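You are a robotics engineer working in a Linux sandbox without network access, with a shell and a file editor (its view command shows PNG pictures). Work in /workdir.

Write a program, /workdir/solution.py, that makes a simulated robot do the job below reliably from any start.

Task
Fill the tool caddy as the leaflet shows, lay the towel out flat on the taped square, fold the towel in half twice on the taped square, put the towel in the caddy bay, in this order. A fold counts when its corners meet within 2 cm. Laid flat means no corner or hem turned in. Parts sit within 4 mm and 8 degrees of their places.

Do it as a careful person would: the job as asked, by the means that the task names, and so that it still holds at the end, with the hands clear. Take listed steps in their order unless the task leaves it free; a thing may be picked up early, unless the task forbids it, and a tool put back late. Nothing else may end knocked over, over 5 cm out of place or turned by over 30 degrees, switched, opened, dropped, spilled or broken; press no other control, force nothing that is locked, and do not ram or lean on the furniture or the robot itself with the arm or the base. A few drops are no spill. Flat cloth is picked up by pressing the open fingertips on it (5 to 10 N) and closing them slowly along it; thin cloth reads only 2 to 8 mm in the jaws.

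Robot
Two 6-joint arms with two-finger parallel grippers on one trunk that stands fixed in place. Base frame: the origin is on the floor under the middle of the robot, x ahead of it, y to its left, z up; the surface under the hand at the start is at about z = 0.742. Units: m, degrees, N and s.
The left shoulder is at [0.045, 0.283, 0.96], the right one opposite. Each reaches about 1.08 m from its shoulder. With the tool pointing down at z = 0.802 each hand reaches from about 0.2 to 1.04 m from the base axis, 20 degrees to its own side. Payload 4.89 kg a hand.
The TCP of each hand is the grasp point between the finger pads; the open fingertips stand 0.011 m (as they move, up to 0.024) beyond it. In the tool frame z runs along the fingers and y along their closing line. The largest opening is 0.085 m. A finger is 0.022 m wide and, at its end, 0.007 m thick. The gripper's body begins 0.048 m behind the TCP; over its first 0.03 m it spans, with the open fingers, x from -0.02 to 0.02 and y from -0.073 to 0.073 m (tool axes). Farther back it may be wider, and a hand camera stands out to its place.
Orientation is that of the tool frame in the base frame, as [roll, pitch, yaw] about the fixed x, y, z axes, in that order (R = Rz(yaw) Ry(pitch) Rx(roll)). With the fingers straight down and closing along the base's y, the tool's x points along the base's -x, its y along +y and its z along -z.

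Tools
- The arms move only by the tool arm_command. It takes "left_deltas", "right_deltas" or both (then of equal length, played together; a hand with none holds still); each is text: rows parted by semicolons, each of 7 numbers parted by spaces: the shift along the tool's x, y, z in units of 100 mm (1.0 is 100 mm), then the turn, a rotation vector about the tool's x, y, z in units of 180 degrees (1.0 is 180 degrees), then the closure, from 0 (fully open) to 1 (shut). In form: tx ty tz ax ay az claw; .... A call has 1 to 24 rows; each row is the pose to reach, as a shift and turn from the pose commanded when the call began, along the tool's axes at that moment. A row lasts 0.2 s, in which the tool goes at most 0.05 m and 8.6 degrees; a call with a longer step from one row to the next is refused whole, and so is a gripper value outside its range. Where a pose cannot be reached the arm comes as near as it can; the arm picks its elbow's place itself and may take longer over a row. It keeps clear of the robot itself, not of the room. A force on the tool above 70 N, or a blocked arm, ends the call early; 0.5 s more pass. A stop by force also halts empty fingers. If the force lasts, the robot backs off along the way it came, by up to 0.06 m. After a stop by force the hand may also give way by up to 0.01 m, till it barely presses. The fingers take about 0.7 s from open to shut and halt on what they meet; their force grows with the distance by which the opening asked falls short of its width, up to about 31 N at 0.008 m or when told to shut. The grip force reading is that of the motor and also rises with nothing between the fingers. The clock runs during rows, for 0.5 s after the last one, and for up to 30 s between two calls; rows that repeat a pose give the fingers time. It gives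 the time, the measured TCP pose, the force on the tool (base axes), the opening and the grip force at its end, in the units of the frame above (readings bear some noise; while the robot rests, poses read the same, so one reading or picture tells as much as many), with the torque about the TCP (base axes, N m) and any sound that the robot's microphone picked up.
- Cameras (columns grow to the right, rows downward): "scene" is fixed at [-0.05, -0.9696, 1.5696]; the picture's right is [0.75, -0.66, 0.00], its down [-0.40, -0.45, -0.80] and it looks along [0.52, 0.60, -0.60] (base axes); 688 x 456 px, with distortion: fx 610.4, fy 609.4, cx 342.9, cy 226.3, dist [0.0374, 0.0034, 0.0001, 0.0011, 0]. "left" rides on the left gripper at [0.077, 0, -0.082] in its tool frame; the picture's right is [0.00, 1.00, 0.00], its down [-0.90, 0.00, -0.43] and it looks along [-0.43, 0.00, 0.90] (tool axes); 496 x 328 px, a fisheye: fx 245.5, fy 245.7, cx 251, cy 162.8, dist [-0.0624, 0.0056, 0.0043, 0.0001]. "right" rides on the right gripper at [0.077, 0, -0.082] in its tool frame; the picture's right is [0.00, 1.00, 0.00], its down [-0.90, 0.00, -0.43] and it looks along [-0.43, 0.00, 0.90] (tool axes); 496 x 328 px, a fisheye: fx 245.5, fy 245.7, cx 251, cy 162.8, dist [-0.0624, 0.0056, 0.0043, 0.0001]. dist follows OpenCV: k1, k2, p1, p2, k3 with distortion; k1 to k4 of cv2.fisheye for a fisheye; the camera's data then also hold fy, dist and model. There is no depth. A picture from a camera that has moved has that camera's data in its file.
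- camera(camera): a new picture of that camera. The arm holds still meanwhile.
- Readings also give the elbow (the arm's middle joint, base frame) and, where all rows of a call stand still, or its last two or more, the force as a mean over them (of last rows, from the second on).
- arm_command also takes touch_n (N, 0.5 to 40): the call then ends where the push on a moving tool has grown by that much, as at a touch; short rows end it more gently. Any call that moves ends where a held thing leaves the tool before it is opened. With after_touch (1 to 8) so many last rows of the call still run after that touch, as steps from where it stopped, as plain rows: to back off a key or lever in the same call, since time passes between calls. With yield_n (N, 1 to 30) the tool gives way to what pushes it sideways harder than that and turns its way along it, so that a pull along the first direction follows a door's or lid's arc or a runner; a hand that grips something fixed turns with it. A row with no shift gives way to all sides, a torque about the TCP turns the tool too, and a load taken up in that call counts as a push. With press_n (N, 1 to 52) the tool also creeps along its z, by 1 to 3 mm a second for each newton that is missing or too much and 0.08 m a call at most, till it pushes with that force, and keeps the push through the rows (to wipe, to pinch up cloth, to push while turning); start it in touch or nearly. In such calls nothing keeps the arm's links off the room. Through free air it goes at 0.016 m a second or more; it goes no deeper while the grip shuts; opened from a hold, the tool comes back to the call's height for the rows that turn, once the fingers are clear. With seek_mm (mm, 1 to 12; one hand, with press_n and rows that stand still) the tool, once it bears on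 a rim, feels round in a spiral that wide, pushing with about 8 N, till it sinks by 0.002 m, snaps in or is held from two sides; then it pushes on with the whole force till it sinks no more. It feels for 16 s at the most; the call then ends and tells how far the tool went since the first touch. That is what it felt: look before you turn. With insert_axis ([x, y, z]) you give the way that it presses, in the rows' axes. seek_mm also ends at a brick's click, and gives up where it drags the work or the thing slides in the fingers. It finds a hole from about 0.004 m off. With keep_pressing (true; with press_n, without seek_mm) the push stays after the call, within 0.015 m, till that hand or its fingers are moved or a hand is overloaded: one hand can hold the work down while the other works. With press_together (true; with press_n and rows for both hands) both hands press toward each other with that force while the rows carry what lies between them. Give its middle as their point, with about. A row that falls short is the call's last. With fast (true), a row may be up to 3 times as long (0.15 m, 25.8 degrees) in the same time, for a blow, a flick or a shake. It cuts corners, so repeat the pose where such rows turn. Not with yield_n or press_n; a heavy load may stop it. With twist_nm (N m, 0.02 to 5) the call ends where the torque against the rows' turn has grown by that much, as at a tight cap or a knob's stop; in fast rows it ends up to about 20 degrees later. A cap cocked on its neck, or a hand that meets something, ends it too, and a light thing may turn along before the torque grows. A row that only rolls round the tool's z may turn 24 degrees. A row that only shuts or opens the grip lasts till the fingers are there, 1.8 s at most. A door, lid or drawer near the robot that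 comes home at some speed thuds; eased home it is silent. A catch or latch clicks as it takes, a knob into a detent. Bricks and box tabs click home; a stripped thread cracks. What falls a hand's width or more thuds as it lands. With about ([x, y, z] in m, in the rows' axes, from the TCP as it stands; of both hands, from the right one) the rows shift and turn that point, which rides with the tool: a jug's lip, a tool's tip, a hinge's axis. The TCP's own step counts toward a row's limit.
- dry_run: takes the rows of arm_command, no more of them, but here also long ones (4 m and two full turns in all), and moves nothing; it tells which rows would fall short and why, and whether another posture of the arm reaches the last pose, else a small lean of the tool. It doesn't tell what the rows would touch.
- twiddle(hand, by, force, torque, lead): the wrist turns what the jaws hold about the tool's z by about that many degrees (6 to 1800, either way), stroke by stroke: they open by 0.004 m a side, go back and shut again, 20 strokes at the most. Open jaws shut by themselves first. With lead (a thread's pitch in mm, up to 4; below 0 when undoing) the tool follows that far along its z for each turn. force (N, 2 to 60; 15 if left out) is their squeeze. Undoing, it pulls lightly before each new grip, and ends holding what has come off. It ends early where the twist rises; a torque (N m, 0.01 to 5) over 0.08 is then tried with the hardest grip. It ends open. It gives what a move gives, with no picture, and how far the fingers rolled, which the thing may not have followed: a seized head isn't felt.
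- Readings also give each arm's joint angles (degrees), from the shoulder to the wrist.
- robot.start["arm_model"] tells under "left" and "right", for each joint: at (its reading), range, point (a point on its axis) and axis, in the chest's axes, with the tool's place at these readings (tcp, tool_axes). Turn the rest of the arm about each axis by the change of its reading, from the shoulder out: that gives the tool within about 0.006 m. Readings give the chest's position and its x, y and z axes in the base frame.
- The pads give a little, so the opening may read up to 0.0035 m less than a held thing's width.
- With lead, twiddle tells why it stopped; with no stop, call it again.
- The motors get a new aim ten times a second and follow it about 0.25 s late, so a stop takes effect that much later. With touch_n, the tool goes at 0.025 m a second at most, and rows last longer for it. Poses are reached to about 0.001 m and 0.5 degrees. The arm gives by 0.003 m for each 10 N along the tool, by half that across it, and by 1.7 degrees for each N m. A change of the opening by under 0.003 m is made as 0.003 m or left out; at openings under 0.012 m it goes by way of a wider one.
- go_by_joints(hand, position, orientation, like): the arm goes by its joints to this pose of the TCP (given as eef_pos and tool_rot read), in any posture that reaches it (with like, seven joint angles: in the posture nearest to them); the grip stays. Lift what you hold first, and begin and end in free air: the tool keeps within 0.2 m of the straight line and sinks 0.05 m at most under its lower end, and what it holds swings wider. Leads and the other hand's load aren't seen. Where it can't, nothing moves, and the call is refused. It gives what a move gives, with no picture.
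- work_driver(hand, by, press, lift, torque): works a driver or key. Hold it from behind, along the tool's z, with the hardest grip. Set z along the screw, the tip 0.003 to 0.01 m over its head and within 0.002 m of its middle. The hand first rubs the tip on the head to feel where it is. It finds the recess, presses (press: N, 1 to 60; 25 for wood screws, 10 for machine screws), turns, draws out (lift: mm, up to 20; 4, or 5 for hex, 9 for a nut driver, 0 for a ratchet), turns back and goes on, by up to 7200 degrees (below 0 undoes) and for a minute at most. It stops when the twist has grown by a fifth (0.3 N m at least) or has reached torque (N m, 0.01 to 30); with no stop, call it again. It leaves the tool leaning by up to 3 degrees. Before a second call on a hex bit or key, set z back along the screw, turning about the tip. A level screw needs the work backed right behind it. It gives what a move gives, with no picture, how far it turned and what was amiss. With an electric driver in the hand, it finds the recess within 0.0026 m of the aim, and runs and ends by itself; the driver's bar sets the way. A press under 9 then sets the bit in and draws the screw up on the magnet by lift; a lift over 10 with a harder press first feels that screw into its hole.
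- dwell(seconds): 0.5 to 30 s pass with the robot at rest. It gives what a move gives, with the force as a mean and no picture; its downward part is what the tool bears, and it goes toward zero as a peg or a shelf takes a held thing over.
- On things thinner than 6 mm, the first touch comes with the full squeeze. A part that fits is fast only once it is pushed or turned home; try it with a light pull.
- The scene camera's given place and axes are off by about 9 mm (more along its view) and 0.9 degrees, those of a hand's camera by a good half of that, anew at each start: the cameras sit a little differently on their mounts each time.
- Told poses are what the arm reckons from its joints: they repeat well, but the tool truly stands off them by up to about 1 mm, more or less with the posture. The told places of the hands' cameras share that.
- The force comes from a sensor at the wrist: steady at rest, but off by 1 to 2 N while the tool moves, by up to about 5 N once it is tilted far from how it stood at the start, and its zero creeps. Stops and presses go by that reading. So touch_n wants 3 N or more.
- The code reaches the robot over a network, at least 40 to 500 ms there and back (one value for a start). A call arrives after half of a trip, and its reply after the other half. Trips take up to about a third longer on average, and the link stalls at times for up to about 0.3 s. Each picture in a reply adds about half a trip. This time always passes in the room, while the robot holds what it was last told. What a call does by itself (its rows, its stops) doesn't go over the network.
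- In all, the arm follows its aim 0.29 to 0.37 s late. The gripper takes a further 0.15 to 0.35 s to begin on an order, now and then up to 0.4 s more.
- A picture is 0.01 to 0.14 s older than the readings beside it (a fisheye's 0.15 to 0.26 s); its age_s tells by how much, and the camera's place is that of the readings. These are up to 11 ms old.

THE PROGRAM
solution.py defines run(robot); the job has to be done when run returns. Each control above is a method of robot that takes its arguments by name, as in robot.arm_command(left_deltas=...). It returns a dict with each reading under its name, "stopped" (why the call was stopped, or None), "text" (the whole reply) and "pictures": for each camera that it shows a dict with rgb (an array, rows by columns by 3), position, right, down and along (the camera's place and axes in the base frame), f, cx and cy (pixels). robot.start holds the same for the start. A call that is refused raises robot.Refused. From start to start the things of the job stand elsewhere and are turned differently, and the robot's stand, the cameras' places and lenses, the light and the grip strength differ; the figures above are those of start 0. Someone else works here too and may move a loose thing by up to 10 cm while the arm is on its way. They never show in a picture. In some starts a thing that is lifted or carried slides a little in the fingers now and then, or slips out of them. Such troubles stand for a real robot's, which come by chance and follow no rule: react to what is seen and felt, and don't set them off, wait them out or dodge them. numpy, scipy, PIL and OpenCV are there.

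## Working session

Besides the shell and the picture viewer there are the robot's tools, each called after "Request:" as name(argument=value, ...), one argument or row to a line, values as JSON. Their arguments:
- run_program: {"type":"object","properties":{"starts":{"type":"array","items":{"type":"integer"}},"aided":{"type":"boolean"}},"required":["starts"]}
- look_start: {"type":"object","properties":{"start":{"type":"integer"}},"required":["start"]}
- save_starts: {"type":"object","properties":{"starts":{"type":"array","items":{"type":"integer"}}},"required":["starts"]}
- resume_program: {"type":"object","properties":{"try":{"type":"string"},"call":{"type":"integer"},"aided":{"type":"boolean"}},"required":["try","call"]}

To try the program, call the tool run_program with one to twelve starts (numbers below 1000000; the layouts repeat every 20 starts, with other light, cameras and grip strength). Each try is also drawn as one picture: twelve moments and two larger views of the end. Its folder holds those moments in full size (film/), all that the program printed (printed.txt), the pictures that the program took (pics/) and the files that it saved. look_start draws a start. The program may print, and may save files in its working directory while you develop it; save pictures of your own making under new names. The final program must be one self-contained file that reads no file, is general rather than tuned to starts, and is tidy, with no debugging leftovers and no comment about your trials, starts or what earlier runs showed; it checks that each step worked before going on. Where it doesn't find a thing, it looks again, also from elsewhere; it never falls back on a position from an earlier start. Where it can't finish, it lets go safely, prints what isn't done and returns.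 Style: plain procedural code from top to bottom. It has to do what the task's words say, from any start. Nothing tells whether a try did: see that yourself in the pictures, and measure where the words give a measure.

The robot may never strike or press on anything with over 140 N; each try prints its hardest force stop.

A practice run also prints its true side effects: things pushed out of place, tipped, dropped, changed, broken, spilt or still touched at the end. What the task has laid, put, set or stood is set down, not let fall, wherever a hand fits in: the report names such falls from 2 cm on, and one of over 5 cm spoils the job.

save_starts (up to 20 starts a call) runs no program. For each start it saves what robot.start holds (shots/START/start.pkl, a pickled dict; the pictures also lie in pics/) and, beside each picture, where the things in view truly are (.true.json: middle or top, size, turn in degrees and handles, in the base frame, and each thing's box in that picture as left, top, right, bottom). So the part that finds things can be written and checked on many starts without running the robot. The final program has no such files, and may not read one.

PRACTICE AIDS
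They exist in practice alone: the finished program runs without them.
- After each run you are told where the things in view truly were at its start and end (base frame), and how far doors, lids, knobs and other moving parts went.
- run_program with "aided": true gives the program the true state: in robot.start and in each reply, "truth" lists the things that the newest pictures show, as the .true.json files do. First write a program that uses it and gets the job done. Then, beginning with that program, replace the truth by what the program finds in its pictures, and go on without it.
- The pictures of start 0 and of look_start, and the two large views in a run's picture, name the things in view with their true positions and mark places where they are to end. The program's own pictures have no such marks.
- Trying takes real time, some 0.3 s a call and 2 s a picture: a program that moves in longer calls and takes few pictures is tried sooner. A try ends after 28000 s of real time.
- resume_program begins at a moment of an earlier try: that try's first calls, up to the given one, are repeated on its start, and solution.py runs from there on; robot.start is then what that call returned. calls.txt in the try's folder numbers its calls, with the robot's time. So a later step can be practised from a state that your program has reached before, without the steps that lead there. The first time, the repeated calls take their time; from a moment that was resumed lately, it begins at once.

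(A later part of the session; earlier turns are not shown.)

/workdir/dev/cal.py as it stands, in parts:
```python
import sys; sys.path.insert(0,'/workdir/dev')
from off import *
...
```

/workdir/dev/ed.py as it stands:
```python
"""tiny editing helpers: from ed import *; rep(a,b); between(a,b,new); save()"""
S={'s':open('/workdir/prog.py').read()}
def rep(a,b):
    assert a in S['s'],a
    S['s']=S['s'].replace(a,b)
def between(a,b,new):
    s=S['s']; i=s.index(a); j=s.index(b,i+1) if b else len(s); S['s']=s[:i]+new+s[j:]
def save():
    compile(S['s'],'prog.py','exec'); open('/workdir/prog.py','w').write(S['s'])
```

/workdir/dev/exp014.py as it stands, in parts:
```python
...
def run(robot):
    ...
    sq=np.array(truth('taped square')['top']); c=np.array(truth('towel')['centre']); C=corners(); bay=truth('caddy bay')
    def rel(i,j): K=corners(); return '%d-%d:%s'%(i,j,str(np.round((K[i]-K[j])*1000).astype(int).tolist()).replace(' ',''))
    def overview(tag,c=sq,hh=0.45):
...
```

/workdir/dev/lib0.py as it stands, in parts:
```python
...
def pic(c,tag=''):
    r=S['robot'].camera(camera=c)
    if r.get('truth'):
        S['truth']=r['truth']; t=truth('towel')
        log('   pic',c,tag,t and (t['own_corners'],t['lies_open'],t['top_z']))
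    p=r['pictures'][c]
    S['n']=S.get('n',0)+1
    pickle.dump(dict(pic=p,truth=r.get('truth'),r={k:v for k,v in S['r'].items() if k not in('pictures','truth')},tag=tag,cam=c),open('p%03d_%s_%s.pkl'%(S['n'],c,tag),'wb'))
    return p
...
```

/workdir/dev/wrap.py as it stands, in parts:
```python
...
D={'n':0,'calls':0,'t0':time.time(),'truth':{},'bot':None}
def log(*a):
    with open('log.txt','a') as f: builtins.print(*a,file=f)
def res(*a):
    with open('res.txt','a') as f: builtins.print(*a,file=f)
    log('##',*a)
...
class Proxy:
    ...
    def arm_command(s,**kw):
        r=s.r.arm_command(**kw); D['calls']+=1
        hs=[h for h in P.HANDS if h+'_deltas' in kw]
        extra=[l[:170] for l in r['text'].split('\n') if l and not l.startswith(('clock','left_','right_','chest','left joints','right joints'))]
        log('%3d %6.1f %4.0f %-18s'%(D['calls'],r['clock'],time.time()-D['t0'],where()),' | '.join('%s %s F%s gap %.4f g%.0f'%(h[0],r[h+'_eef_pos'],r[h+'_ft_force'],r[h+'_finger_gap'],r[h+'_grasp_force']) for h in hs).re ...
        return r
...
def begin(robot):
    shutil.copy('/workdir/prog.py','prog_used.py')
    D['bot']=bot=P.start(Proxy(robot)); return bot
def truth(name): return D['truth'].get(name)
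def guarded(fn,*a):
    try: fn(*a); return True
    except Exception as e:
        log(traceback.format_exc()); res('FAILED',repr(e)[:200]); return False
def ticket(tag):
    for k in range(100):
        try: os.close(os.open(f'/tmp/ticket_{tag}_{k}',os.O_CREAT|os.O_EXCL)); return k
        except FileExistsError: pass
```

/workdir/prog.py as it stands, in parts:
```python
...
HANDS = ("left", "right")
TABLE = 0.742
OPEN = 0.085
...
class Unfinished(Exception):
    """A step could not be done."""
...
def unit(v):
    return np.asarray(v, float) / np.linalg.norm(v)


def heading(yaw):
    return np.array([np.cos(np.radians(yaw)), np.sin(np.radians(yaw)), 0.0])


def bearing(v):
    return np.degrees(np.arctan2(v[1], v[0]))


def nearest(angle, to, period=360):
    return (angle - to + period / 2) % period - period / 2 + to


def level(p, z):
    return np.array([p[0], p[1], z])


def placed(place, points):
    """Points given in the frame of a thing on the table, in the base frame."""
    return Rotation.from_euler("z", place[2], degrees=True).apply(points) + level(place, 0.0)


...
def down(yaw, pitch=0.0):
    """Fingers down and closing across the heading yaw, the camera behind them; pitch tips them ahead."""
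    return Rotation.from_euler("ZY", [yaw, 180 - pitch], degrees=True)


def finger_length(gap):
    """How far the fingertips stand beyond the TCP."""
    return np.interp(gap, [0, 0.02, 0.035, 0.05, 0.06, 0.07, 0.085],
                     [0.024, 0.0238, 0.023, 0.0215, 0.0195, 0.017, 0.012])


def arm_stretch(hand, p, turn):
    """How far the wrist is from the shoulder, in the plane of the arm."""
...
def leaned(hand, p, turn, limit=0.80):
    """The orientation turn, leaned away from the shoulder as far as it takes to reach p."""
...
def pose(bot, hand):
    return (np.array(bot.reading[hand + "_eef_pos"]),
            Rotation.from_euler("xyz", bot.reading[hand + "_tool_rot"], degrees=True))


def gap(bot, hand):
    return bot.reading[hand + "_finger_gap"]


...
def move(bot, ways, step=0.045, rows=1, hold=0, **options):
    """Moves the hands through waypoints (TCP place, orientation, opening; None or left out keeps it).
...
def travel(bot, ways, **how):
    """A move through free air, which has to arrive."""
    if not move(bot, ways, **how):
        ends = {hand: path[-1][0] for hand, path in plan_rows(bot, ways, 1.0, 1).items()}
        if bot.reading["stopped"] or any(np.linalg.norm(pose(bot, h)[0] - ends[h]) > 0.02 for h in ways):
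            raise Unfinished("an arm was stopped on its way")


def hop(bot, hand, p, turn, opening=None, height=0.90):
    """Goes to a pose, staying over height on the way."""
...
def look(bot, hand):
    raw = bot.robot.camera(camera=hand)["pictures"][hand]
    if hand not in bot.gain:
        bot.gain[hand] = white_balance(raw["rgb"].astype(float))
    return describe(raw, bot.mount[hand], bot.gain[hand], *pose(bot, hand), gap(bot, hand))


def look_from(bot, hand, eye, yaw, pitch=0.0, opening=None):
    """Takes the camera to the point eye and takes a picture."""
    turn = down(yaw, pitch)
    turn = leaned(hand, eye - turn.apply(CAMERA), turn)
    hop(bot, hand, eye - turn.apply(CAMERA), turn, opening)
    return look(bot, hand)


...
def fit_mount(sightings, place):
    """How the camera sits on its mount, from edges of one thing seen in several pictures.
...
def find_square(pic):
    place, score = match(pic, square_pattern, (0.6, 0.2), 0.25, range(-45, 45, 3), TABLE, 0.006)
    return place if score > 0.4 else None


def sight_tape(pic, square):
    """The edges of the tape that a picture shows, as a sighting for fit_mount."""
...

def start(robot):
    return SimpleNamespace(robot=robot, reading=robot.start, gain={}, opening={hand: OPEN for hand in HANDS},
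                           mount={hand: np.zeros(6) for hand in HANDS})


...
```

```bash
cd /workdir && python3 - <<'E'
import sys; sys.path.insert(0,'dev')
from ed import *
rep('''def start(robot):''','''def calibrate_left(bot):
    """Finds the taped square and, from its edges seen from several sides, how the left camera sits."""
    for x, y in ((0.56, 0.22), (0.62, 0.12), (0.48, 0.32)):
        square = find_square(look_from(bot, "left", np.array([x, y, 1.22]), 0, -12, OPEN))
        if square is None:
            continue
        sightings = [sight_tape(look_from(bot, "left", placed(square, eye), yaw, pitch), square) for eye, yaw, pitch in (
            ((-0.02, 0.02, 1.2), 0, -12), ((-0.05, 0.08, 1.12), -70, -5), ((-0.05, -0.03, 1.12), 55, -8),
            ((-0.13, 0.02, 1.06), 0, 8))]
        if min(len(sighting[1]) for sighting in sightings) > 60:
            mount, square, misfit = fit_mount(sightings, square)
            if misfit < 0.6:
                bot.mount["left"], bot.square = mount, square
                return
    raise Unfinished("the taped square was not found")


def start(robot):''')
save()
E
cat > dev/tw.py <<'E'
"""towel experiments on top of prog"""
import sys; sys.path.insert(0,'/workdir/dev')
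from wrap import *
from prog import *
Rot=Rotation
def tips(hand,point,turn,opening,limit=0.805):
    """waypoint: lowest fingertip at point's height, the middle between the tips over point"""
    for angle in range(0,46,2):
        t=min((turn*Rot.from_euler('y',s*angle,degrees=True) for s in (1,-1)),key=lambda t:arm_stretch(hand,point-0.022*t.apply(Z),t))
        if arm_stretch(hand,point-0.022*t.apply(Z),t)<limit: break
    low=0.011*abs(t.apply(X)[2])+(opening/2+0.007)*abs(t.apply(Y)[2])
    return point-finger_length(opening)*t.apply(Z)+low*Z,t,opening
def tipnow(bot,h):
    p,R=pose(bot,h); return p+0.024*R.apply(Z)
def tilted(u,angle,yaw):
    """fingers tipped toward u by angle"""
    return Rot.from_rotvec(np.cross(u,Z)*angle,degrees=True)*down(yaw)
def pinch(bot,G,bite,op,roll=0,z0=TABLE,F=7,stay=0.5):
    """G: hand -> (edge point, inward, yaw)"""
    S={h:(level(c+u*(bite-op/2),z0),tilted(u,roll,y),u) for h,(c,u,y) in G.items()}
    W={}
    for h,(p,R,u) in S.items():
        here,held=pose(bot,h); top=max(0.89 if h=='right' and np.linalg.norm((here-p)[:2])>0.08 else 0.82,0)
        W[h]=[(level(here,max(here[2],top+0.02)),leaned(h,level(here,max(here[2],top+0.02)),held,0.81)),tips(h,level(p,top),R,op),tips(h,p+0.05*Z,R,op)]
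    travel(bot,W)
    move(bot,{h:[tips(h,p+z*Z,R,op,0.80) for z in (0.03,0.012,0.004,0.0005)] for h,(p,R,u) in S.items()})
    move(bot,{h:[()] for h in S},rows=3,press_n=F)
    move(bot,{h:[(pose(bot,h)[0]+u*op*stay,None,0.0)] for h,(p,R,u) in S.items()},rows=max(3,int(op/0.007)),hold=3,press_n=F)
    for k in range(3):
        if min(bot.reading[h+'_grasp_force'] for h in S)>17: break
        move(bot,{h:[()] for h in S},rows=2,press_n=F)
    return {h:gap(bot,h) for h in S}
def corners(): return np.array(truth('towel')['own_corners'])
def rel(i,j): K=corners(); return '%d-%d:%s'%(i,j,str(np.round((K[i]-K[j])*1000).astype(int).tolist()).replace(' ',''))
def spread():
    K=corners(); return int(1000*max(np.linalg.norm(a-b) for a in K for b in K))
def state():
    t=truth('towel'); C=corners(); d=lambda i,j:int(1000*np.linalg.norm(C[i]-C[j]))
    return '01:%d 12:%d 23:%d 03:%d z%s open %.2f top %d'%(d(0,1),d(1,2),d(2,3),d(0,3),str(np.round((C[:,2]-TABLE)*1000).astype(int).tolist()).replace(' ',''),t['lies_open'],1000*(t['top_z']-TABLE))
def park_right(bot):
    p=np.array([0.40,bot.square[1]-0.58,1.02]); here,held=pose(bot,'right')
    if np.linalg.norm(here-p)>0.03:
        hop(bot,'right',p,down(45),OPEN,0.92)
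def view(bot,tag,c,hh,yaw=0):
    if pose(bot,'left')[0][2]<0.85: travel(bot,{'left':[(level(pose(bot,'left')[0],0.9),)]})
    park_right(bot); D['tag']=tag
    return look_from(bot,'left',level(c,TABLE+hh),yaw,-12,OPEN)
def release_stroke(bot,U,Y0,h0,bite,pat,z0=TABLE,op=0.055):
    P0={h:level(tipnow(bot,h),z0) for h in U}
    at=lambda h,d,z,g:tips(h,P0[h]+U[h]*(d+g/2)+Z*z,down(Y0[h]),g,0.81)
    move(bot,{h:[(None,None,0.015)] for h in U})
    W={h:[at(h,-0.005,h0,op),at(h,bite,h0,op)] for h in U}
    if pat:
        for h in U: W[h]+=[at(h,bite,h0+0.012,op),at(h,bite/2+0.003,h0+0.012,op),at(h,bite/2+0.003,0.002,op)]
    move(bot,W,step=0.008)
    if pat: move(bot,{h:[()] for h in U},rows=4,press_n=pat)
def lay(bot,A,uA,B,uB,mid,bite=0.037,st=0.006,pat=5):
    """A: left hand's corner, B: right hand's"""
    y2=nearest(bearing(uA)-90,0,180); y3=nearest(bearing(uB)-90,40,180)
    g=pinch(bot,{'left':(A,uA,y2),'right':(B,uB,y3)},bite,bite+0.02)
    a,b=pose(bot,'left')[0],pose(bot,'right')[0]
    Y0={'left':y2+nearest(-135-bearing(uA),0),'right':y3+nearest(135-bearing(uB),0)}
    m=np.array([mid[0]-0.13,mid[1],TABLE+0.38])
    def both(m,w): return dict(left=(m+Y*w/2,down(Y0['left'])),right=(m-Y*w/2,leaned('right',m-Y*w/2,down(Y0['right']),0.808)))
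    def path(ms,w): return {h:[both(m,w)[h] for m in ms] for h in HANDS}
    E=both(m,0.21)
    move(bot,dict(left=[(a+0.08*Z,),E['left']],right=[(b+0.08*Z,leaned('right',b+0.08*Z,down(y3))),E['right']]),step=0.04,hold=1)
    g=(gap(bot,'left'),gap(bot,'right'))
    move(bot,path([m],0.31),step=0.005,touch_n=3.5)
    w=np.linalg.norm(pose(bot,'left')[0]-pose(bot,'right')[0])-0.012
    xe=mid[0]+0.175-bite*0.7
    move(bot,path([m-X*0.04,m+X*0.02-Z*0.06,np.array([xe-0.03,m[1],TABLE+0.07]),np.array([xe,m[1],TABLE+0.045])],w),step=0.03)
    release_stroke(bot,{'left':heading(45),'right':heading(-45)},Y0,st,bite,pat)
    return g,round(w,3)
def arc(bot,G,ends,height,tilt,h,slack={}):
    W={}
    for hand,(c,u,yaw) in G.items():
        g=level(tipnow(bot,hand),TABLE); W[hand]=[]
        for f in np.linspace(0,1,9)[1:]:
            q=(1-np.cos(np.pi*f))/4+f/2
            W[hand].append(tips(hand,g+(level(ends[hand],TABLE+h)-g)*q+(Z*height+slack.get(hand,0))*np.sin(np.pi*f),tilted(-u,tilt*q,yaw),0.0))
    return move(bot,W,step=0.025)
def release_slide(bot,G,tilt,h,bite,op=0.012,mode='out',pat=0,z0=TABLE):
    P0={hand:level(tipnow(bot,hand),TABLE+h) for hand in G}; ct=np.cos(np.radians(tilt))
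    at=lambda hand,d,z:tips(hand,P0[hand]+G[hand][1]*(d-op/2*ct)+Z*z,tilted(-G[hand][1],tilt,G[hand][2]),op,0.81)
    move(bot,{hand:[at(hand,0,0)] for hand in G},rows=3,hold=2)
    if mode=='out': move(bot,{hand:[at(hand,bite+0.022,0.001),at(hand,bite+0.03,0.03)] for hand in G},step=0.008)
    else: move(bot,{hand:[at(hand,0.045*np.sin(np.radians(tilt)),0.045*ct)] for hand in G},step=0.008)
    if pat:
        at=lambda hand,z:tips(hand,level(P0[hand]+G[hand][1]*(bite-0.008),z0+z),down(G[hand][2]),0.0,0.81)
        move(bot,{hand:[at(hand,0.04),at(hand,0.02),at(hand,0.008),at(hand,0.003)] for hand in G},step=0.02)
        move(bot,{hand:[()] for hand in G},rows=3,press_n=pat)
def up(bot,hands,dz=0.06):
    travel(bot,{h:[(pose(bot,h)[0]+dz*Z,leaned(h,pose(bot,h)[0]+dz*Z,pose(bot,h)[1],0.812))] for h in hands})
def grab(bot,G,bite,roll,z0=TABLE,extra=0.014):
    T=dict(G)
    for k in range(3):
        g=pinch(bot,T,bite+0.004*k,bite+0.004*k+extra,roll,z0)
        T={h:T[h] for h in T if g[h]<0.0007}
        if not T: break
        res('   missed',list(T),bite)
        move(bot,{h:[(pose(bot,h)[0]+0.04*Z,None,0.03)] for h in T})
    return [gap(bot,h) for h in G]
E
cat > solution.py <<'E'
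import sys; sys.path.insert(0,'/workdir/dev')
from tw import *
# fold1: inset bite roll h tilt mode pat | fold2: at bite roll h tilt mode pat | carry: mode bite roll
PAR=[(0.025,0.018,3,0.004,35,'out',0,  0.085,0.020,3,0.006,35,'out',0,'far',0.05,0),
     (0.025,0.018,3,0.004,35,'axis',0, 0.085,0.020,3,0.006,35,'axis',0,'far',0.03,6),
     (0.025,0.018,3,0.004,35,'out',5,  0.085,0.024,3,0.006,35,'out',5,'open',0.025,6),
     (0.025,0.022,3,0.004,35,'out',0,  0.060,0.020,3,0.006,35,'out',0,'near',0.025,6),
     (0.015,0.018,3,0.004,35,'out',0,  0.060,0.024,3,0.006,35,'out',5,'far',0.05,0),
     (0.015,0.018,5,0.004,20,'out',5,  0.085,0.020,6,0.006,20,'out',5,'far',0.04,4),
     (0.040,0.018,3,0.004,35,'out',0,  0.085,0.016,6,0.006,35,'out',0,'spine',0.03,6),
     (0.040,0.022,3,0.008,0,'out',5,   0.085,0.020,3,0.010,0,'out',5,'far',0.05,0),
     (0.025,0.014,5,0.004,35,'out',0,  0.070,0.028,3,0.006,35,'out',0,'spine',0.04,4),
     (0.025,0.018,3,0.004,35,'axis',5, 0.070,0.020,9,0.006,35,'out',0,'near',0.035,6),
     (0.025,0.018,3,0.008,35,'out',0,  0.045,0.020,3,0.006,35,'out',0,'open',0.035,6),
     (0.025,0.026,3,0.004,35,'out',0,  0.085,0.034,0,0.006,35,'out',5,'far',0.03,10)]
def job(bot):
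    k=ticket('f'); Q=PAR[k]; res(k,Q)
    inset,bite1,roll1,h1,tilt1,mode1,pat1,at2,bite2,roll2,h2,tilt2,mode2,pat2,cmode,bite3,roll3=Q
    hop(bot,'right',np.array([0.40,-0.40,1.05]),down(45))
    calibrate_left(bot); sq=level(bot.square,TABLE)
    lf=truth('grinding kit leaflet'); log('LEAF',sq,lf and (np.array(lf['centre'])-sq,lf['yaw']))
    c=np.array(truth('towel')['centre']); view(bot,'heap',c,0.33,0); view(bot,'heap',c,0.33,-60)
    C=corners(); c=np.array(truth('towel')['centre']); bay=truth('caddy bay')
    u=heading(bearing(c-C[2])+12); yaw=nearest(bearing(u)-90,0,180)
    g=pinch(bot,{'left':(C[2],u,yaw)},0.037,0.057); p=level(tipnow(bot,'left'),TABLE); end=p+heading(80)*min(0.09,sq[1]+0.17-p[1])
    move(bot,{'left':[tips('left',p+0.03*Z,down(yaw),0),tips('left',end+0.03*Z,down(yaw),0),tips('left',end+0.015*Z,down(yaw),0)]},step=0.02)
    release_stroke(bot,{'left':-u},{'left':yaw},0.006,0.037,5)
    view(bot,'dragged',c+0.05*Y,0.33,0); C=corners(); c=np.array(truth('towel')['centre']); res('drag',g,state())
    mid=sq+[-0.02,0.0,0]
    g=lay(bot,C[2],heading(bearing(C[3]-C[2])-40),C[3],heading(bearing(C[2]-C[3])+40),mid)
    up(bot,HANDS); view(bot,'flat',mid,0.40,-90); res('lay',g,state())
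    if truth('towel')['lies_open']<0.93: return
    C=corners(); ex=unit((C[2]-C[1]+C[3]-C[0])*[1,1,0]); ey=np.cross(Z,ex); a0=bearing(ex)
    G={'left':(C[1]+ex*0.351-ey*inset,-ex,a0-90),'right':(C[0]+ex*0.351+ey*inset,-ex,a0+90)}
    g=grab(bot,G,bite1,roll1)
    arc(bot,G,{'left':C[1]+ex*bite1-ey*inset,'right':C[0]+ex*bite1+ey*inset},0.125,tilt1,h1,{'left':-ey*0.002,'right':ey*0.002})
    D['tag']='held1'; look(bot,'left'); res(' held',g,rel(2,1),rel(3,0))
    release_slide(bot,G,tilt1,h1,bite1,mode=mode1,pat=pat1)
    up(bot,HANDS); view(bot,'fold1',mid-X*0.08,0.30); res(' f1',rel(2,1),rel(3,0),state()[-6:])
    C=corners(); A=C[0]; B=C[1]; u=unit((B-A)*[1,1,0]); ex=np.cross(u,Z); a0=bearing(ex)
    G={'left':(A+ex*at2,u,a0)}; g=grab(bot,G,bite2,roll2)
    arc(bot,G,{'left':B+ex*at2-u*bite2},0.11,tilt2,h2)
    D['tag']='held2'; look(bot,'left'); res(' held',g,*[rel(i,1) for i in (2,3,0)])
    release_slide(bot,G,tilt2,h2,bite2,mode=mode2,pat=pat2,z0=TABLE+0.002)
    view(bot,'fold2',mid-X*0.08+u*0.07,0.26); res(' f2',*[rel(i,1) for i in (2,3,0)],state()[-6:],'SPREAD',spread())
    K=corners()[1]; LX,LY=0.174,0.143; v=-u; cen=K+ex*LX/2+v*LY/2
    e,u,yaw={'spine':(K+ex*LX*.5+v*LY,-v,a0),'open':(K+ex*LX*.45,v,a0),'near':(K+v*LY*.5,ex,a0-90),'far':(K+ex*LX+v*LY*.5,-ex,a0-90)}[cmode]
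    g=grab(bot,{'left':(e,u,yaw)},bite3,roll3,extra=0.02)
    p=level(tipnow(bot,'left'),TABLE); end=np.array(bay['top'])+(p-cen)*[1,1,0]+u*0.01+Z*0.012; R=down(yaw); tp=lambda q:tips('left',q,R,0.0)
    L=2*np.linalg.norm(e-cen)-bite3
    move(bot,{'left':[tp(p+u*L*0.4+Z*L*0.6),tp(p+u*L*0.7+Z*(L+0.08))]},step=0.03); D['tag']='lift'; look(bot,'left'); res(' lift',g,gap(bot,'left'),'SPREAD',spread())
    if abs(nearest(bay['yaw']+90,0))>30: return
    move(bot,{'left':[tp(end+u*L+Z*(L+0.065)),tp(end+u*L+Z*(L+0.015)),tp(end+u*L*0.5+Z*L*0.55),tp(end)]},step=0.03)
    release_stroke(bot,{'left':-u},{'left':yaw},0.012,bite3*0.5,0,z0=0.746,op=0.03)
    up(bot,['left']); D['tag']='bay'; look_from(bot,'left',np.array(bay['top'])+0.3*Z,0,-12,OPEN); res(' bay',*[rel(i,1) for i in (2,3,0)],state()[-6:],'SPREAD',spread())
def run(robot):
    guarded(job,begin(robot))
E
python3 -c "import solution"
```

```text
(no output)
```

Request:
run_program(
  starts=[40,41,42,43,44,45,46,47,48,49,50,51],
  aided=true,
)

```text
start 40: the program ran to its end; ended at 105 s after 54 calls; force stops 0; side effects: none; picture: runs/017_start40/film.png
truly, at the start (base frame, m): tool caddy middle [0.571, -0.225, 0.756], turned -93.0 degrees; agate mortar middle [0.483, -0.424, 0.761], turned -94.0 degrees; brass sieve middle [0.556, -0.428, 0.76], turned -94.0 degrees; agate pestle middle [0.613, -0.432, 0.783], turned -94.0 degrees; powder brush middle [0.664, -0.436, 0.797], turned -94.0 degrees; micro spatula middle [0.715, -0.439, 0.802], turned -94.0 degrees; towel middle [0.616, 0.095, 0.76], its own corners [[0.59, 0.02, 0.743], [0.549, 0.111, 0.743], [0.603, 0.226, 0.743], [0.725, 0.074, 0.743]], 30% lying open; taped square top [0.65, 0.16, 0.742], turned -90.0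 degrees; caddy bay top [0.534, -0.223, 0.746], turned -93.0 degrees; white drying tray middle [0.595, -0.431, 0.754], turned -94.0 degrees; grinding kit leaflet middle [0.891, -0.361, 0.875], turned -95.0 degrees
truly, at the end (base frame, m): tool caddy middle [0.571, -0.225, 0.756], turned -93.0 degrees; agate mortar middle [0.483, -0.424, 0.761], turned -94.0 degrees; brass sieve middle [0.556, -0.428, 0.76], turned -94.0 degrees; agate pestle middle [0.613, -0.432, 0.783], turned -94.0 degrees; powder brush middle [0.664, -0.436, 0.797], turned -94.0 degrees; micro spatula middle [0.715, -0.439, 0.802], turned -94.0 degrees; towel middle [0.558, 0.177, 0.744], its own corners [[0.478, 0.024, 0.743], [0.471, 0.316, 0.743], [0.474, 0.32, 0.759], [0.484, 0.05, 0.758]], 51% lying open; taped square top [0.65, 0.16, 0.742], turned -90.0 degrees; caddy bay top [0.534, -0.223, 0.746], turned -93.0 degrees

start 41: the program ran to its end; ended at 131 s after 66 calls; force stops 0; side effects: none; picture: runs/017_start41/film.png
truly, at the start (base frame, m): tool caddy middle [0.624, -0.077, 0.756], turned -93.0 degrees; agate mortar middle [0.478, -0.285, 0.761], turned -90.0 degrees; brass sieve middle [0.551, -0.286, 0.76], turned -90.0 degrees; agate pestle middle [0.609, -0.286, 0.783], turned -90.0 degrees; powder brush middle [0.66, -0.286, 0.797], turned -90.0 degrees; micro spatula middle [0.711, -0.286, 0.802], turned -90.0 degrees; towel middle [0.535, 0.241, 0.759], its own corners [[0.491, 0.153, 0.743], [0.51, 0.292, 0.751], [0.501, 0.405, 0.743], [0.678, 0.206, 0.743]], 36% lying open; taped square top [0.65, 0.31, 0.742], turned -90.0 degrees; caddy bay top [0.588, -0.075, 0.746], turned -93.0 degrees; white drying tray middle [0.591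, -0.286, 0.754], turned -90.0 degrees; grinding kit leaflet middle [0.919, -0.189, 0.875], turned -88.0 degrees
truly, at the end (base frame, m): tool caddy middle [0.624, -0.077, 0.756], turned -93.0 degrees; agate mortar middle [0.478, -0.285, 0.761], turned -90.0 degrees; brass sieve middle [0.551, -0.286, 0.76], turned -90.0 degrees; agate pestle middle [0.609, -0.286, 0.783], turned -90.0 degrees; powder brush middle [0.66, -0.286, 0.797], turned -90.0 degrees; micro spatula middle [0.711, -0.286, 0.802], turned -90.0 degrees; towel middle [0.544, 0.26, 0.747], its own corners [[0.425, 0.144, 0.743], [0.471, 0.434, 0.743], [0.701, 0.236, 0.743], [0.453, 0.134, 0.743]], 56% lying open; taped square top [0.65, 0.31, 0.742], turned -90.0 degrees; caddy bay top [0.588, -0.075, 0.746], turned -93.0 degrees

start 42: the program ran to its end; ended at 158 s after 93 calls; force stops 0; side effects: gk towel is still touched; picture: runs/017_start42/film.png
truly, at the start (base frame, m): tool caddy middle [0.447, -0.068, 0.756], turned -161.0 degrees; agate mortar middle [0.327, -0.325, 0.761], turned -90.0 degrees; brass sieve middle [0.4, -0.325, 0.76], turned -90.0 degrees; agate pestle middle [0.458, -0.325, 0.783], turned -90.0 degrees; powder brush middle [0.509, -0.325, 0.797], turned -90.0 degrees; micro spatula middle [0.56, -0.325, 0.802], turned -90.0 degrees; towel middle [0.4, 0.183, 0.759], its own corners [[0.331, 0.112, 0.743], [0.33, 0.197, 0.762], [0.423, 0.341, 0.743], [0.489, 0.111, 0.764]], 33% lying open; taped square top [0.5, 0.26, 0.742], turned -90.0 degrees; caddy bay top [0.435, -0.034, 0.746], turned -161.0 degrees; grinding kit leaflet middle [0.755, -0.2, 0.875], turned -98.0 degrees; white drying tray middle [0.44, -0.325, 0.754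], turned -90.0 degrees
truly, at the end (base frame, m): tool caddy middle [0.441, -0.031, 0.756], turned -164.0 degrees; agate mortar middle [0.327, -0.325, 0.761], turned -90.0 degrees; brass sieve middle [0.4, -0.325, 0.76], turned -90.0 degrees; agate pestle middle [0.458, -0.325, 0.783], turned -90.0 degrees; powder brush middle [0.509, -0.325, 0.797], turned -90.0 degrees; micro spatula middle [0.56, -0.325, 0.802], turned -90.0 degrees; towel middle [0.411, 0.414, 0.807], its own corners [[0.321, 0.253, 0.758], [0.339, 0.539, 0.745], [0.424, 0.508, 0.745], [0.419, 0.368, 0.905]], 31% lying open; taped square top [0.5, 0.26, 0.742], turned -90.0 degrees; caddy bay top [0.43, 0.004, 0.746], turned -164.0 degrees; white drying tray middle [0.44, -0.325, 0.754], turned -90.0 degrees; grinding kit leaflet middle [0.755, -0.2, 0.875], turned -98.0 degrees

start 43: the program ran to its end; ended at 147 s after 77 calls; force stops 0; side effects: gk towel is still touched; picture: runs/017_start43/film.png
truly, at the start (base frame, m): tool caddy middle [0.522, -0.098, 0.756], turned 178.0 degrees; agate mortar middle [0.377, -0.325, 0.761], turned -90.0 degrees; brass sieve middle [0.45, -0.325, 0.76], turned -90.0 degrees; agate pestle middle [0.508, -0.325, 0.783], turned -90.0 degrees; powder brush middle [0.559, -0.325, 0.797], turned -90.0 degrees; micro spatula middle [0.61, -0.325, 0.802], turned -90.0 degrees; towel middle [0.438, 0.155, 0.758], its own corners [[0.396, 0.101, 0.743], [0.373, 0.196, 0.757], [0.438, 0.306, 0.743], [0.537, 0.076, 0.743]], 32% lying open; taped square top [0.55, 0.26, 0.742], turned -90.0 degrees; caddy bay top [0.524, -0.062, 0.746], turned 178.0 degrees; grinding kit leaflet middle [0.825, -0.132, 0.875], turned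 -96.0 degrees; white drying tray middle [0.49, -0.325, 0.754], turned -90.0 degrees
truly, at the end (base frame, m): tool caddy middle [0.522, -0.098, 0.756], turned 178.0 degrees; agate mortar middle [0.377, -0.325, 0.761], turned -90.0 degrees; brass sieve middle [0.45, -0.325, 0.76], turned -90.0 degrees; agate pestle middle [0.508, -0.325, 0.783], turned -90.0 degrees; powder brush middle [0.559, -0.325, 0.797], turned -90.0 degrees; micro spatula middle [0.61, -0.325, 0.802], turned -90.0 degrees; towel middle [0.412, 0.312, 0.856], its own corners [[0.351, 0.271, 0.743], [0.419, 0.364, 0.791], [0.408, 0.364, 0.79], [0.404, 0.281, 0.743]], 12% lying open; taped square top [0.55, 0.26, 0.742], turned -90.0 degrees; caddy bay top [0.524, -0.062, 0.746], turned 178.0 degrees; white drying tray middle [0.49, -0.325, 0.754], turned -90.0 degrees

start 44: the program ran to its end; ended at 92 s after 44 calls; force stops 1, the hardest at 70 N; side effects: none; picture: runs/017_start44/film.png
truly, at the start (base frame, m): tool caddy middle [0.491, -0.206, 0.756], turned -103.0 degrees; agate mortar middle [0.377, -0.425, 0.761], turned -90.0 degrees; brass sieve middle [0.45, -0.425, 0.76], turned -90.0 degrees; agate pestle middle [0.508, -0.425, 0.783], turned -90.0 degrees; powder brush middle [0.559, -0.425, 0.797], turned -90.0 degrees; micro spatula middle [0.61, -0.425, 0.802], turned -90.0 degrees; towel middle [0.442, 0.036, 0.759], its own corners [[0.397, -0.03, 0.743], [0.421, 0.098, 0.753], [0.436, 0.19, 0.743], [0.553, -0.023, 0.743]], 32% lying open; taped square top [0.55, 0.16, 0.742], turned -90.0 degrees; caddy bay top [0.455, -0.198, 0.746], turned -103.0 degrees; grinding kit leaflet middle [0.807, -0.232, 0.875], turned -91.0 degrees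; white drying tray middle [0.49, -0.425, 0.754], turned -90.0 degrees
truly, at the end (base frame, m): tool caddy middle [0.491, -0.206, 0.756], turned -103.0 degrees; agate mortar middle [0.377, -0.425, 0.761], turned -90.0 degrees; brass sieve middle [0.45, -0.425, 0.76], turned -90.0 degrees; agate pestle middle [0.508, -0.425, 0.783], turned -90.0 degrees; powder brush middle [0.559, -0.425, 0.797], turned -90.0 degrees; micro spatula middle [0.61, -0.425, 0.802], turned -90.0 degrees; towel middle [0.399, 0.055, 0.753], its own corners [[0.341, -0.064, 0.743], [0.412, 0.103, 0.743], [0.427, 0.131, 0.755], [0.331, 0.205, 0.748]], 34% lying open; taped square top [0.55, 0.16, 0.742], turned -90.0 degrees; caddy bay top [0.455, -0.198, 0.746], turned -103.0 degrees; white drying tray middle [0.49, -0.425, 0.754], turned -90.0 degrees

start 45: the program ran to its end; ended at 169 s after 89 calls; force stops 0; side effects: none; picture: runs/017_start45/film.png
truly, at the start (base frame, m): tool caddy middle [0.594, -0.176, 0.756], turned -94.0 degrees; agate mortar middle [0.485, -0.382, 0.761], turned -92.0 degrees; brass sieve middle [0.558, -0.384, 0.76], turned -92.0 degrees; agate pestle middle [0.616, -0.386, 0.783], turned -92.0 degrees; powder brush middle [0.667, -0.387, 0.797], turned -92.0 degrees; micro spatula middle [0.718, -0.389, 0.802], turned -92.0 degrees; towel middle [0.582, 0.112, 0.759], its own corners [[0.569, 0.026, 0.743], [0.506, 0.14, 0.769], [0.523, 0.265, 0.743], [0.676, 0.093, 0.743]], 33% lying open; taped square top [0.65, 0.21, 0.742], turned -90.0 degrees; caddy bay top [0.557, -0.173, 0.746], turned -94.0 degrees; white drying tray middle [0.598, -0.385, 0.754], turned -92.0 degrees; grinding kit leaflet middle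 [0.918, -0.289, 0.875], turned -76.0 degrees
truly, at the end (base frame, m): tool caddy middle [0.594, -0.176, 0.756], turned -94.0 degrees; agate mortar middle [0.485, -0.382, 0.761], turned -92.0 degrees; brass sieve middle [0.558, -0.384, 0.76], turned -92.0 degrees; agate pestle middle [0.616, -0.386, 0.783], turned -92.0 degrees; powder brush middle [0.667, -0.387, 0.797], turned -92.0 degrees; micro spatula middle [0.718, -0.389, 0.802], turned -92.0 degrees; towel middle [0.553, -0.137, 0.757], its own corners [[0.395, -0.181, 0.743], [0.554, 0.031, 0.743], [0.6, -0.072, 0.762], [0.562, -0.12, 0.761]], 43% lying open; taped square top [0.65, 0.21, 0.742], turned -90.0 degrees; caddy bay top [0.557, -0.173, 0.746], turned -94.0 degrees; white drying tray middle [0.598, -0.385, 0.754], turned -92.0 degrees; grinding kit leaflet middle [0.918, -0.289, 0.875], turned -76.0 degrees

start 46: the program ran to its end; ended at 80 s after 42 calls; force stops 0; side effects: none; picture: runs/017_start46/film.png
truly, at the start (base frame, m): tool caddy middle [0.627, -0.118, 0.756], turned -92.0 degrees; agate mortar middle [0.485, -0.328, 0.761], turned -91.0 degrees; brass sieve middle [0.558, -0.329, 0.76], turned -91.0 degrees; agate pestle middle [0.616, -0.329, 0.783], turned -91.0 degrees; powder brush middle [0.667, -0.33, 0.797], turned -91.0 degrees; micro spatula middle [0.718, -0.33, 0.802], turned -91.0 degrees; towel middle [0.572, 0.261, 0.759], its own corners [[0.525, 0.195, 0.743], [0.511, 0.3, 0.743], [0.59, 0.402, 0.743], [0.658, 0.211, 0.743]], 32% lying open; taped square top [0.65, 0.26, 0.742], turned -90.0 degrees; caddy bay top [0.591, -0.117, 0.746], turned -92.0 degrees; white drying tray middle [0.598, -0.329, 0.754], turned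 -91.0 degrees; grinding kit leaflet middle [0.914, -0.253, 0.875], turned -93.0 degrees
truly, at the end (base frame, m): tool caddy middle [0.627, -0.118, 0.756], turned -92.0 degrees; agate mortar middle [0.485, -0.328, 0.761], turned -91.0 degrees; brass sieve middle [0.558, -0.329, 0.76], turned -91.0 degrees; agate pestle middle [0.616, -0.329, 0.783], turned -91.0 degrees; powder brush middle [0.667, -0.33, 0.797], turned -91.0 degrees; micro spatula middle [0.718, -0.33, 0.802], turned -91.0 degrees; towel middle [0.631, 0.414, 0.754], its own corners [[0.535, 0.348, 0.743], [0.549, 0.48, 0.758], [0.81, 0.454, 0.752], [0.623, 0.353, 0.743]], 36% lying open; taped square top [0.65, 0.26, 0.742], turned -90.0 degrees; caddy bay top [0.591, -0.117, 0.746], turned -92.0 degrees; white drying tray middle [0.598, -0.329, 0.754], turned -91.0 degrees

start 47: the program ran to its end; ended at 82 s after 45 calls; force stops 0; side effects: none; picture: runs/017_start47/film.png
truly, at the start (base frame, m): tool caddy middle [0.609, -0.26, 0.756], turned -100.0 degrees; agate mortar middle [0.486, -0.478, 0.761], turned -88.0 degrees; brass sieve middle [0.559, -0.475, 0.76], turned -88.0 degrees; agate pestle middle [0.617, -0.473, 0.783], turned -88.0 degrees; powder brush middle [0.668, -0.471, 0.797], turned -88.0 degrees; micro spatula middle [0.719, -0.469, 0.802], turned -88.0 degrees; towel middle [0.59, 0.035, 0.759], its own corners [[0.546, -0.03, 0.743], [0.525, 0.073, 0.756], [0.586, 0.193, 0.744], [0.682, -0.026, 0.743]], 32% lying open; taped square top [0.65, 0.11, 0.742], turned -90.0 degrees; caddy bay top [0.573, -0.253, 0.746], turned -100.0 degrees; white drying tray middle [0.599, -0.474, 0.754], turned -88.0 degrees; grinding kit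 leaflet middle [0.918, -0.371, 0.875], turned -95.0 degrees
truly, at the end (base frame, m): tool caddy middle [0.609, -0.26, 0.756], turned -100.0 degrees; agate mortar middle [0.486, -0.478, 0.761], turned -88.0 degrees; brass sieve middle [0.559, -0.475, 0.76], turned -88.0 degrees; agate pestle middle [0.617, -0.473, 0.783], turned -88.0 degrees; powder brush middle [0.668, -0.471, 0.797], turned -88.0 degrees; micro spatula middle [0.719, -0.469, 0.802], turned -88.0 degrees; towel middle [0.673, 0.249, 0.754], its own corners [[0.678, 0.125, 0.743], [0.541, 0.227, 0.778], [0.839, 0.321, 0.746], [0.604, 0.307, 0.75]], 35% lying open; taped square top [0.65, 0.11, 0.742], turned -90.0 degrees; caddy bay top [0.573, -0.253, 0.746], turned -100.0 degrees; white drying tray middle [0.599, -0.474, 0.754], turned -88.0 degrees

start 48: the program ran to its end; ended at 100 s after 54 calls; force stops 0; side effects: gk towel is still touched; picture: runs/017_start48/film.png
truly, at the start (base frame, m): tool caddy middle [0.516, -0.174, 0.756], turned -87.0 degrees; agate mortar middle [0.438, -0.381, 0.761], turned -89.0 degrees; brass sieve middle [0.511, -0.379, 0.76], turned -89.0 degrees; agate pestle middle [0.569, -0.378, 0.783], turned -89.0 degrees; powder brush middle [0.62, -0.377, 0.797], turned -89.0 degrees; micro spatula middle [0.671, -0.376, 0.802], turned -89.0 degrees; towel middle [0.495, 0.176, 0.76], its own corners [[0.464, 0.114, 0.743], [0.463, 0.233, 0.757], [0.476, 0.326, 0.743], [0.606, 0.122, 0.744]], 31% lying open; taped square top [0.6, 0.21, 0.742], turned -90.0 degrees; caddy bay top [0.479, -0.176, 0.746], turned -87.0 degrees; white drying tray middle [0.551, -0.379, 0.754], turned -89.0 degrees; grinding kit leaflet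 middle [0.862, -0.204, 0.875], turned -97.0 degrees
truly, at the end (base frame, m): tool caddy middle [0.516, -0.174, 0.756], turned -87.0 degrees; agate mortar middle [0.438, -0.381, 0.761], turned -89.0 degrees; brass sieve middle [0.511, -0.379, 0.76], turned -89.0 degrees; agate pestle middle [0.569, -0.378, 0.783], turned -89.0 degrees; powder brush middle [0.62, -0.377, 0.797], turned -89.0 degrees; micro spatula middle [0.671, -0.376, 0.802], turned -89.0 degrees; towel middle [0.508, 0.191, 0.745], its own corners [[0.426, 0.044, 0.745], [0.428, 0.332, 0.743], [0.456, 0.323, 0.768], [0.433, 0.049, 0.763]], 48% lying open; taped square top [0.6, 0.21, 0.742], turned -90.0 degrees; caddy bay top [0.479, -0.176, 0.746], turned -87.0 degrees

start 49: the program ran to its end; ended at 181 s after 90 calls; force stops 0; side effects: none; picture: runs/017_start49/film.png
truly, at the start (base frame, m): tool caddy middle [0.519, -0.186, 0.756], turned -90.0 degrees; agate mortar middle [0.377, -0.375, 0.761], turned -90.0 degrees; brass sieve middle [0.45, -0.375, 0.76], turned -90.0 degrees; agate pestle middle [0.508, -0.375, 0.783], turned -90.0 degrees; powder brush middle [0.559, -0.375, 0.797], turned -90.0 degrees; micro spatula middle [0.61, -0.375, 0.802], turned -90.0 degrees; towel middle [0.508, 0.109, 0.759], its own corners [[0.457, 0.019, 0.743], [0.424, 0.132, 0.746], [0.51, 0.277, 0.743], [0.615, 0.04, 0.743]], 35% lying open; taped square top [0.55, 0.21, 0.742], turned -90.0 degrees; caddy bay top [0.482, -0.186, 0.746], turned -90.0 degrees; grinding kit leaflet middle [0.831, -0.22, 0.875], turned -77.0 degrees; white drying tray middle [0.49, -0.375, 0.754], turned -90.0 degrees
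truly, at the end (base frame, m): tool caddy middle [0.519, -0.186, 0.756], turned -90.0 degrees; agate mortar middle [0.377, -0.375, 0.761], turned -90.0 degrees; brass sieve middle [0.45, -0.375, 0.76], turned -90.0 degrees; agate pestle middle [0.508, -0.375, 0.783], turned -90.0 degrees; powder brush middle [0.559, -0.375, 0.797], turned -90.0 degrees; micro spatula middle [0.61, -0.375, 0.802], turned -90.0 degrees; towel middle [0.467, -0.202, 0.759], its own corners [[0.332, -0.297, 0.775], [0.409, -0.117, 0.747], [0.479, -0.106, 0.756], [0.425, -0.188, 0.771]], 29% lying open; taped square top [0.55, 0.21, 0.742], turned -90.0 degrees; caddy bay top [0.482, -0.186, 0.746], turned -90.0 degrees; white drying tray middle [0.49, -0.375, 0.754], turned -90.0 degrees; grinding kit leaflet middle [0.83, -0.22, 0.875], turned -77.0 degrees

start 50: the program ran to its end; ended at 204 s after 96 calls; force stops 0; side effects: none; picture: runs/017_start50/film.png
truly, at the start (base frame, m): tool caddy middle [0.629, -0.278, 0.756], turned -94.0 degrees; agate mortar middle [0.527, -0.475, 0.761], turned -90.0 degrees; brass sieve middle [0.6, -0.475, 0.76], turned -90.0 degrees; agate pestle middle [0.658, -0.475, 0.783], turned -90.0 degrees; powder brush middle [0.709, -0.475, 0.797], turned -90.0 degrees; micro spatula middle [0.76, -0.475, 0.802], turned -90.0 degrees; towel middle [0.677, 0.07, 0.758], its own corners [[0.62, 0.022, 0.743], [0.6, 0.106, 0.754], [0.714, 0.229, 0.743], [0.776, -0.017, 0.743]], 36% lying open; taped square top [0.7, 0.11, 0.742], turned -90.0 degrees; caddy bay top [0.593, -0.275, 0.746], turned -94.0 degrees; white drying tray middle [0.64, -0.475, 0.754], turned -90.0 degrees; grinding kit leaflet middle [0.972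, -0.339, 0.875], turned -87.0 degrees
truly, at the end (base frame, m): tool caddy middle [0.629, -0.278, 0.756], turned -94.0 degrees; agate mortar middle [0.527, -0.475, 0.761], turned -90.0 degrees; brass sieve middle [0.6, -0.475, 0.76], turned -90.0 degrees; agate pestle middle [0.658, -0.475, 0.783], turned -90.0 degrees; powder brush middle [0.709, -0.475, 0.797], turned -90.0 degrees; micro spatula middle [0.76, -0.475, 0.802], turned -90.0 degrees; towel middle [0.601, -0.28, 0.759], its own corners [[0.51, -0.197, 0.747], [0.505, -0.233, 0.748], [0.538, -0.209, 0.747], [0.592, -0.387, 0.763]], 26% lying open; taped square top [0.7, 0.11, 0.742], turned -90.0 degrees; caddy bay top [0.593, -0.275, 0.746], turned -94.0 degrees; white drying tray middle [0.64, -0.475, 0.754], turned -90.0 degrees; grinding kit leaflet middle [0.972, -0.339, 0.875], turned -87.0 degrees

start 51: the program ran to its end; ended at 174 s after 87 calls; force stops 0; side effects: none; picture: runs/017_start51/film.png
truly, at the start (base frame, m): tool caddy middle [0.515, -0.129, 0.756], turned -91.0 degrees; agate mortar middle [0.427, -0.325, 0.761], turned -90.0 degrees; brass sieve middle [0.5, -0.325, 0.76], turned -90.0 degrees; agate pestle middle [0.558, -0.325, 0.783], turned -90.0 degrees; powder brush middle [0.609, -0.325, 0.797], turned -90.0 degrees; micro spatula middle [0.66, -0.325, 0.802], turned -90.0 degrees; towel middle [0.481, 0.194, 0.756], its own corners [[0.422, 0.122, 0.743], [0.408, 0.22, 0.743], [0.466, 0.35, 0.743], [0.635, 0.174, 0.744]], 37% lying open; taped square top [0.6, 0.26, 0.742], turned -90.0 degrees; caddy bay top [0.479, -0.128, 0.746], turned -91.0 degrees; grinding kit leaflet middle [0.865, -0.227, 0.875], turned -89.0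 degrees; white drying tray middle [0.54, -0.325, 0.754], turned -90.0 degrees
truly, at the end (base frame, m): tool caddy middle [0.515, -0.129, 0.756], turned -91.0 degrees; agate mortar middle [0.427, -0.325, 0.761], turned -90.0 degrees; brass sieve middle [0.5, -0.325, 0.76], turned -90.0 degrees; agate pestle middle [0.558, -0.325, 0.783], turned -90.0 degrees; powder brush middle [0.609, -0.325, 0.797], turned -90.0 degrees; micro spatula middle [0.66, -0.325, 0.802], turned -90.0 degrees; towel middle [0.503, -0.094, 0.757], its own corners [[0.366, -0.032, 0.779], [0.42, -0.111, 0.748], [0.442, -0.026, 0.748], [0.668, 0.003, 0.748]], 45% lying open; taped square top [0.6, 0.26, 0.742], turned -90.0 degrees; caddy bay top [0.479, -0.128, 0.746], turned -91.0 degrees; white drying tray middle [0.54, -0.325, 0.754], turned -90.0 degrees; grinding kit leaflet middle [0.865, -0.227, 0.875], turned -89.0 degrees
```

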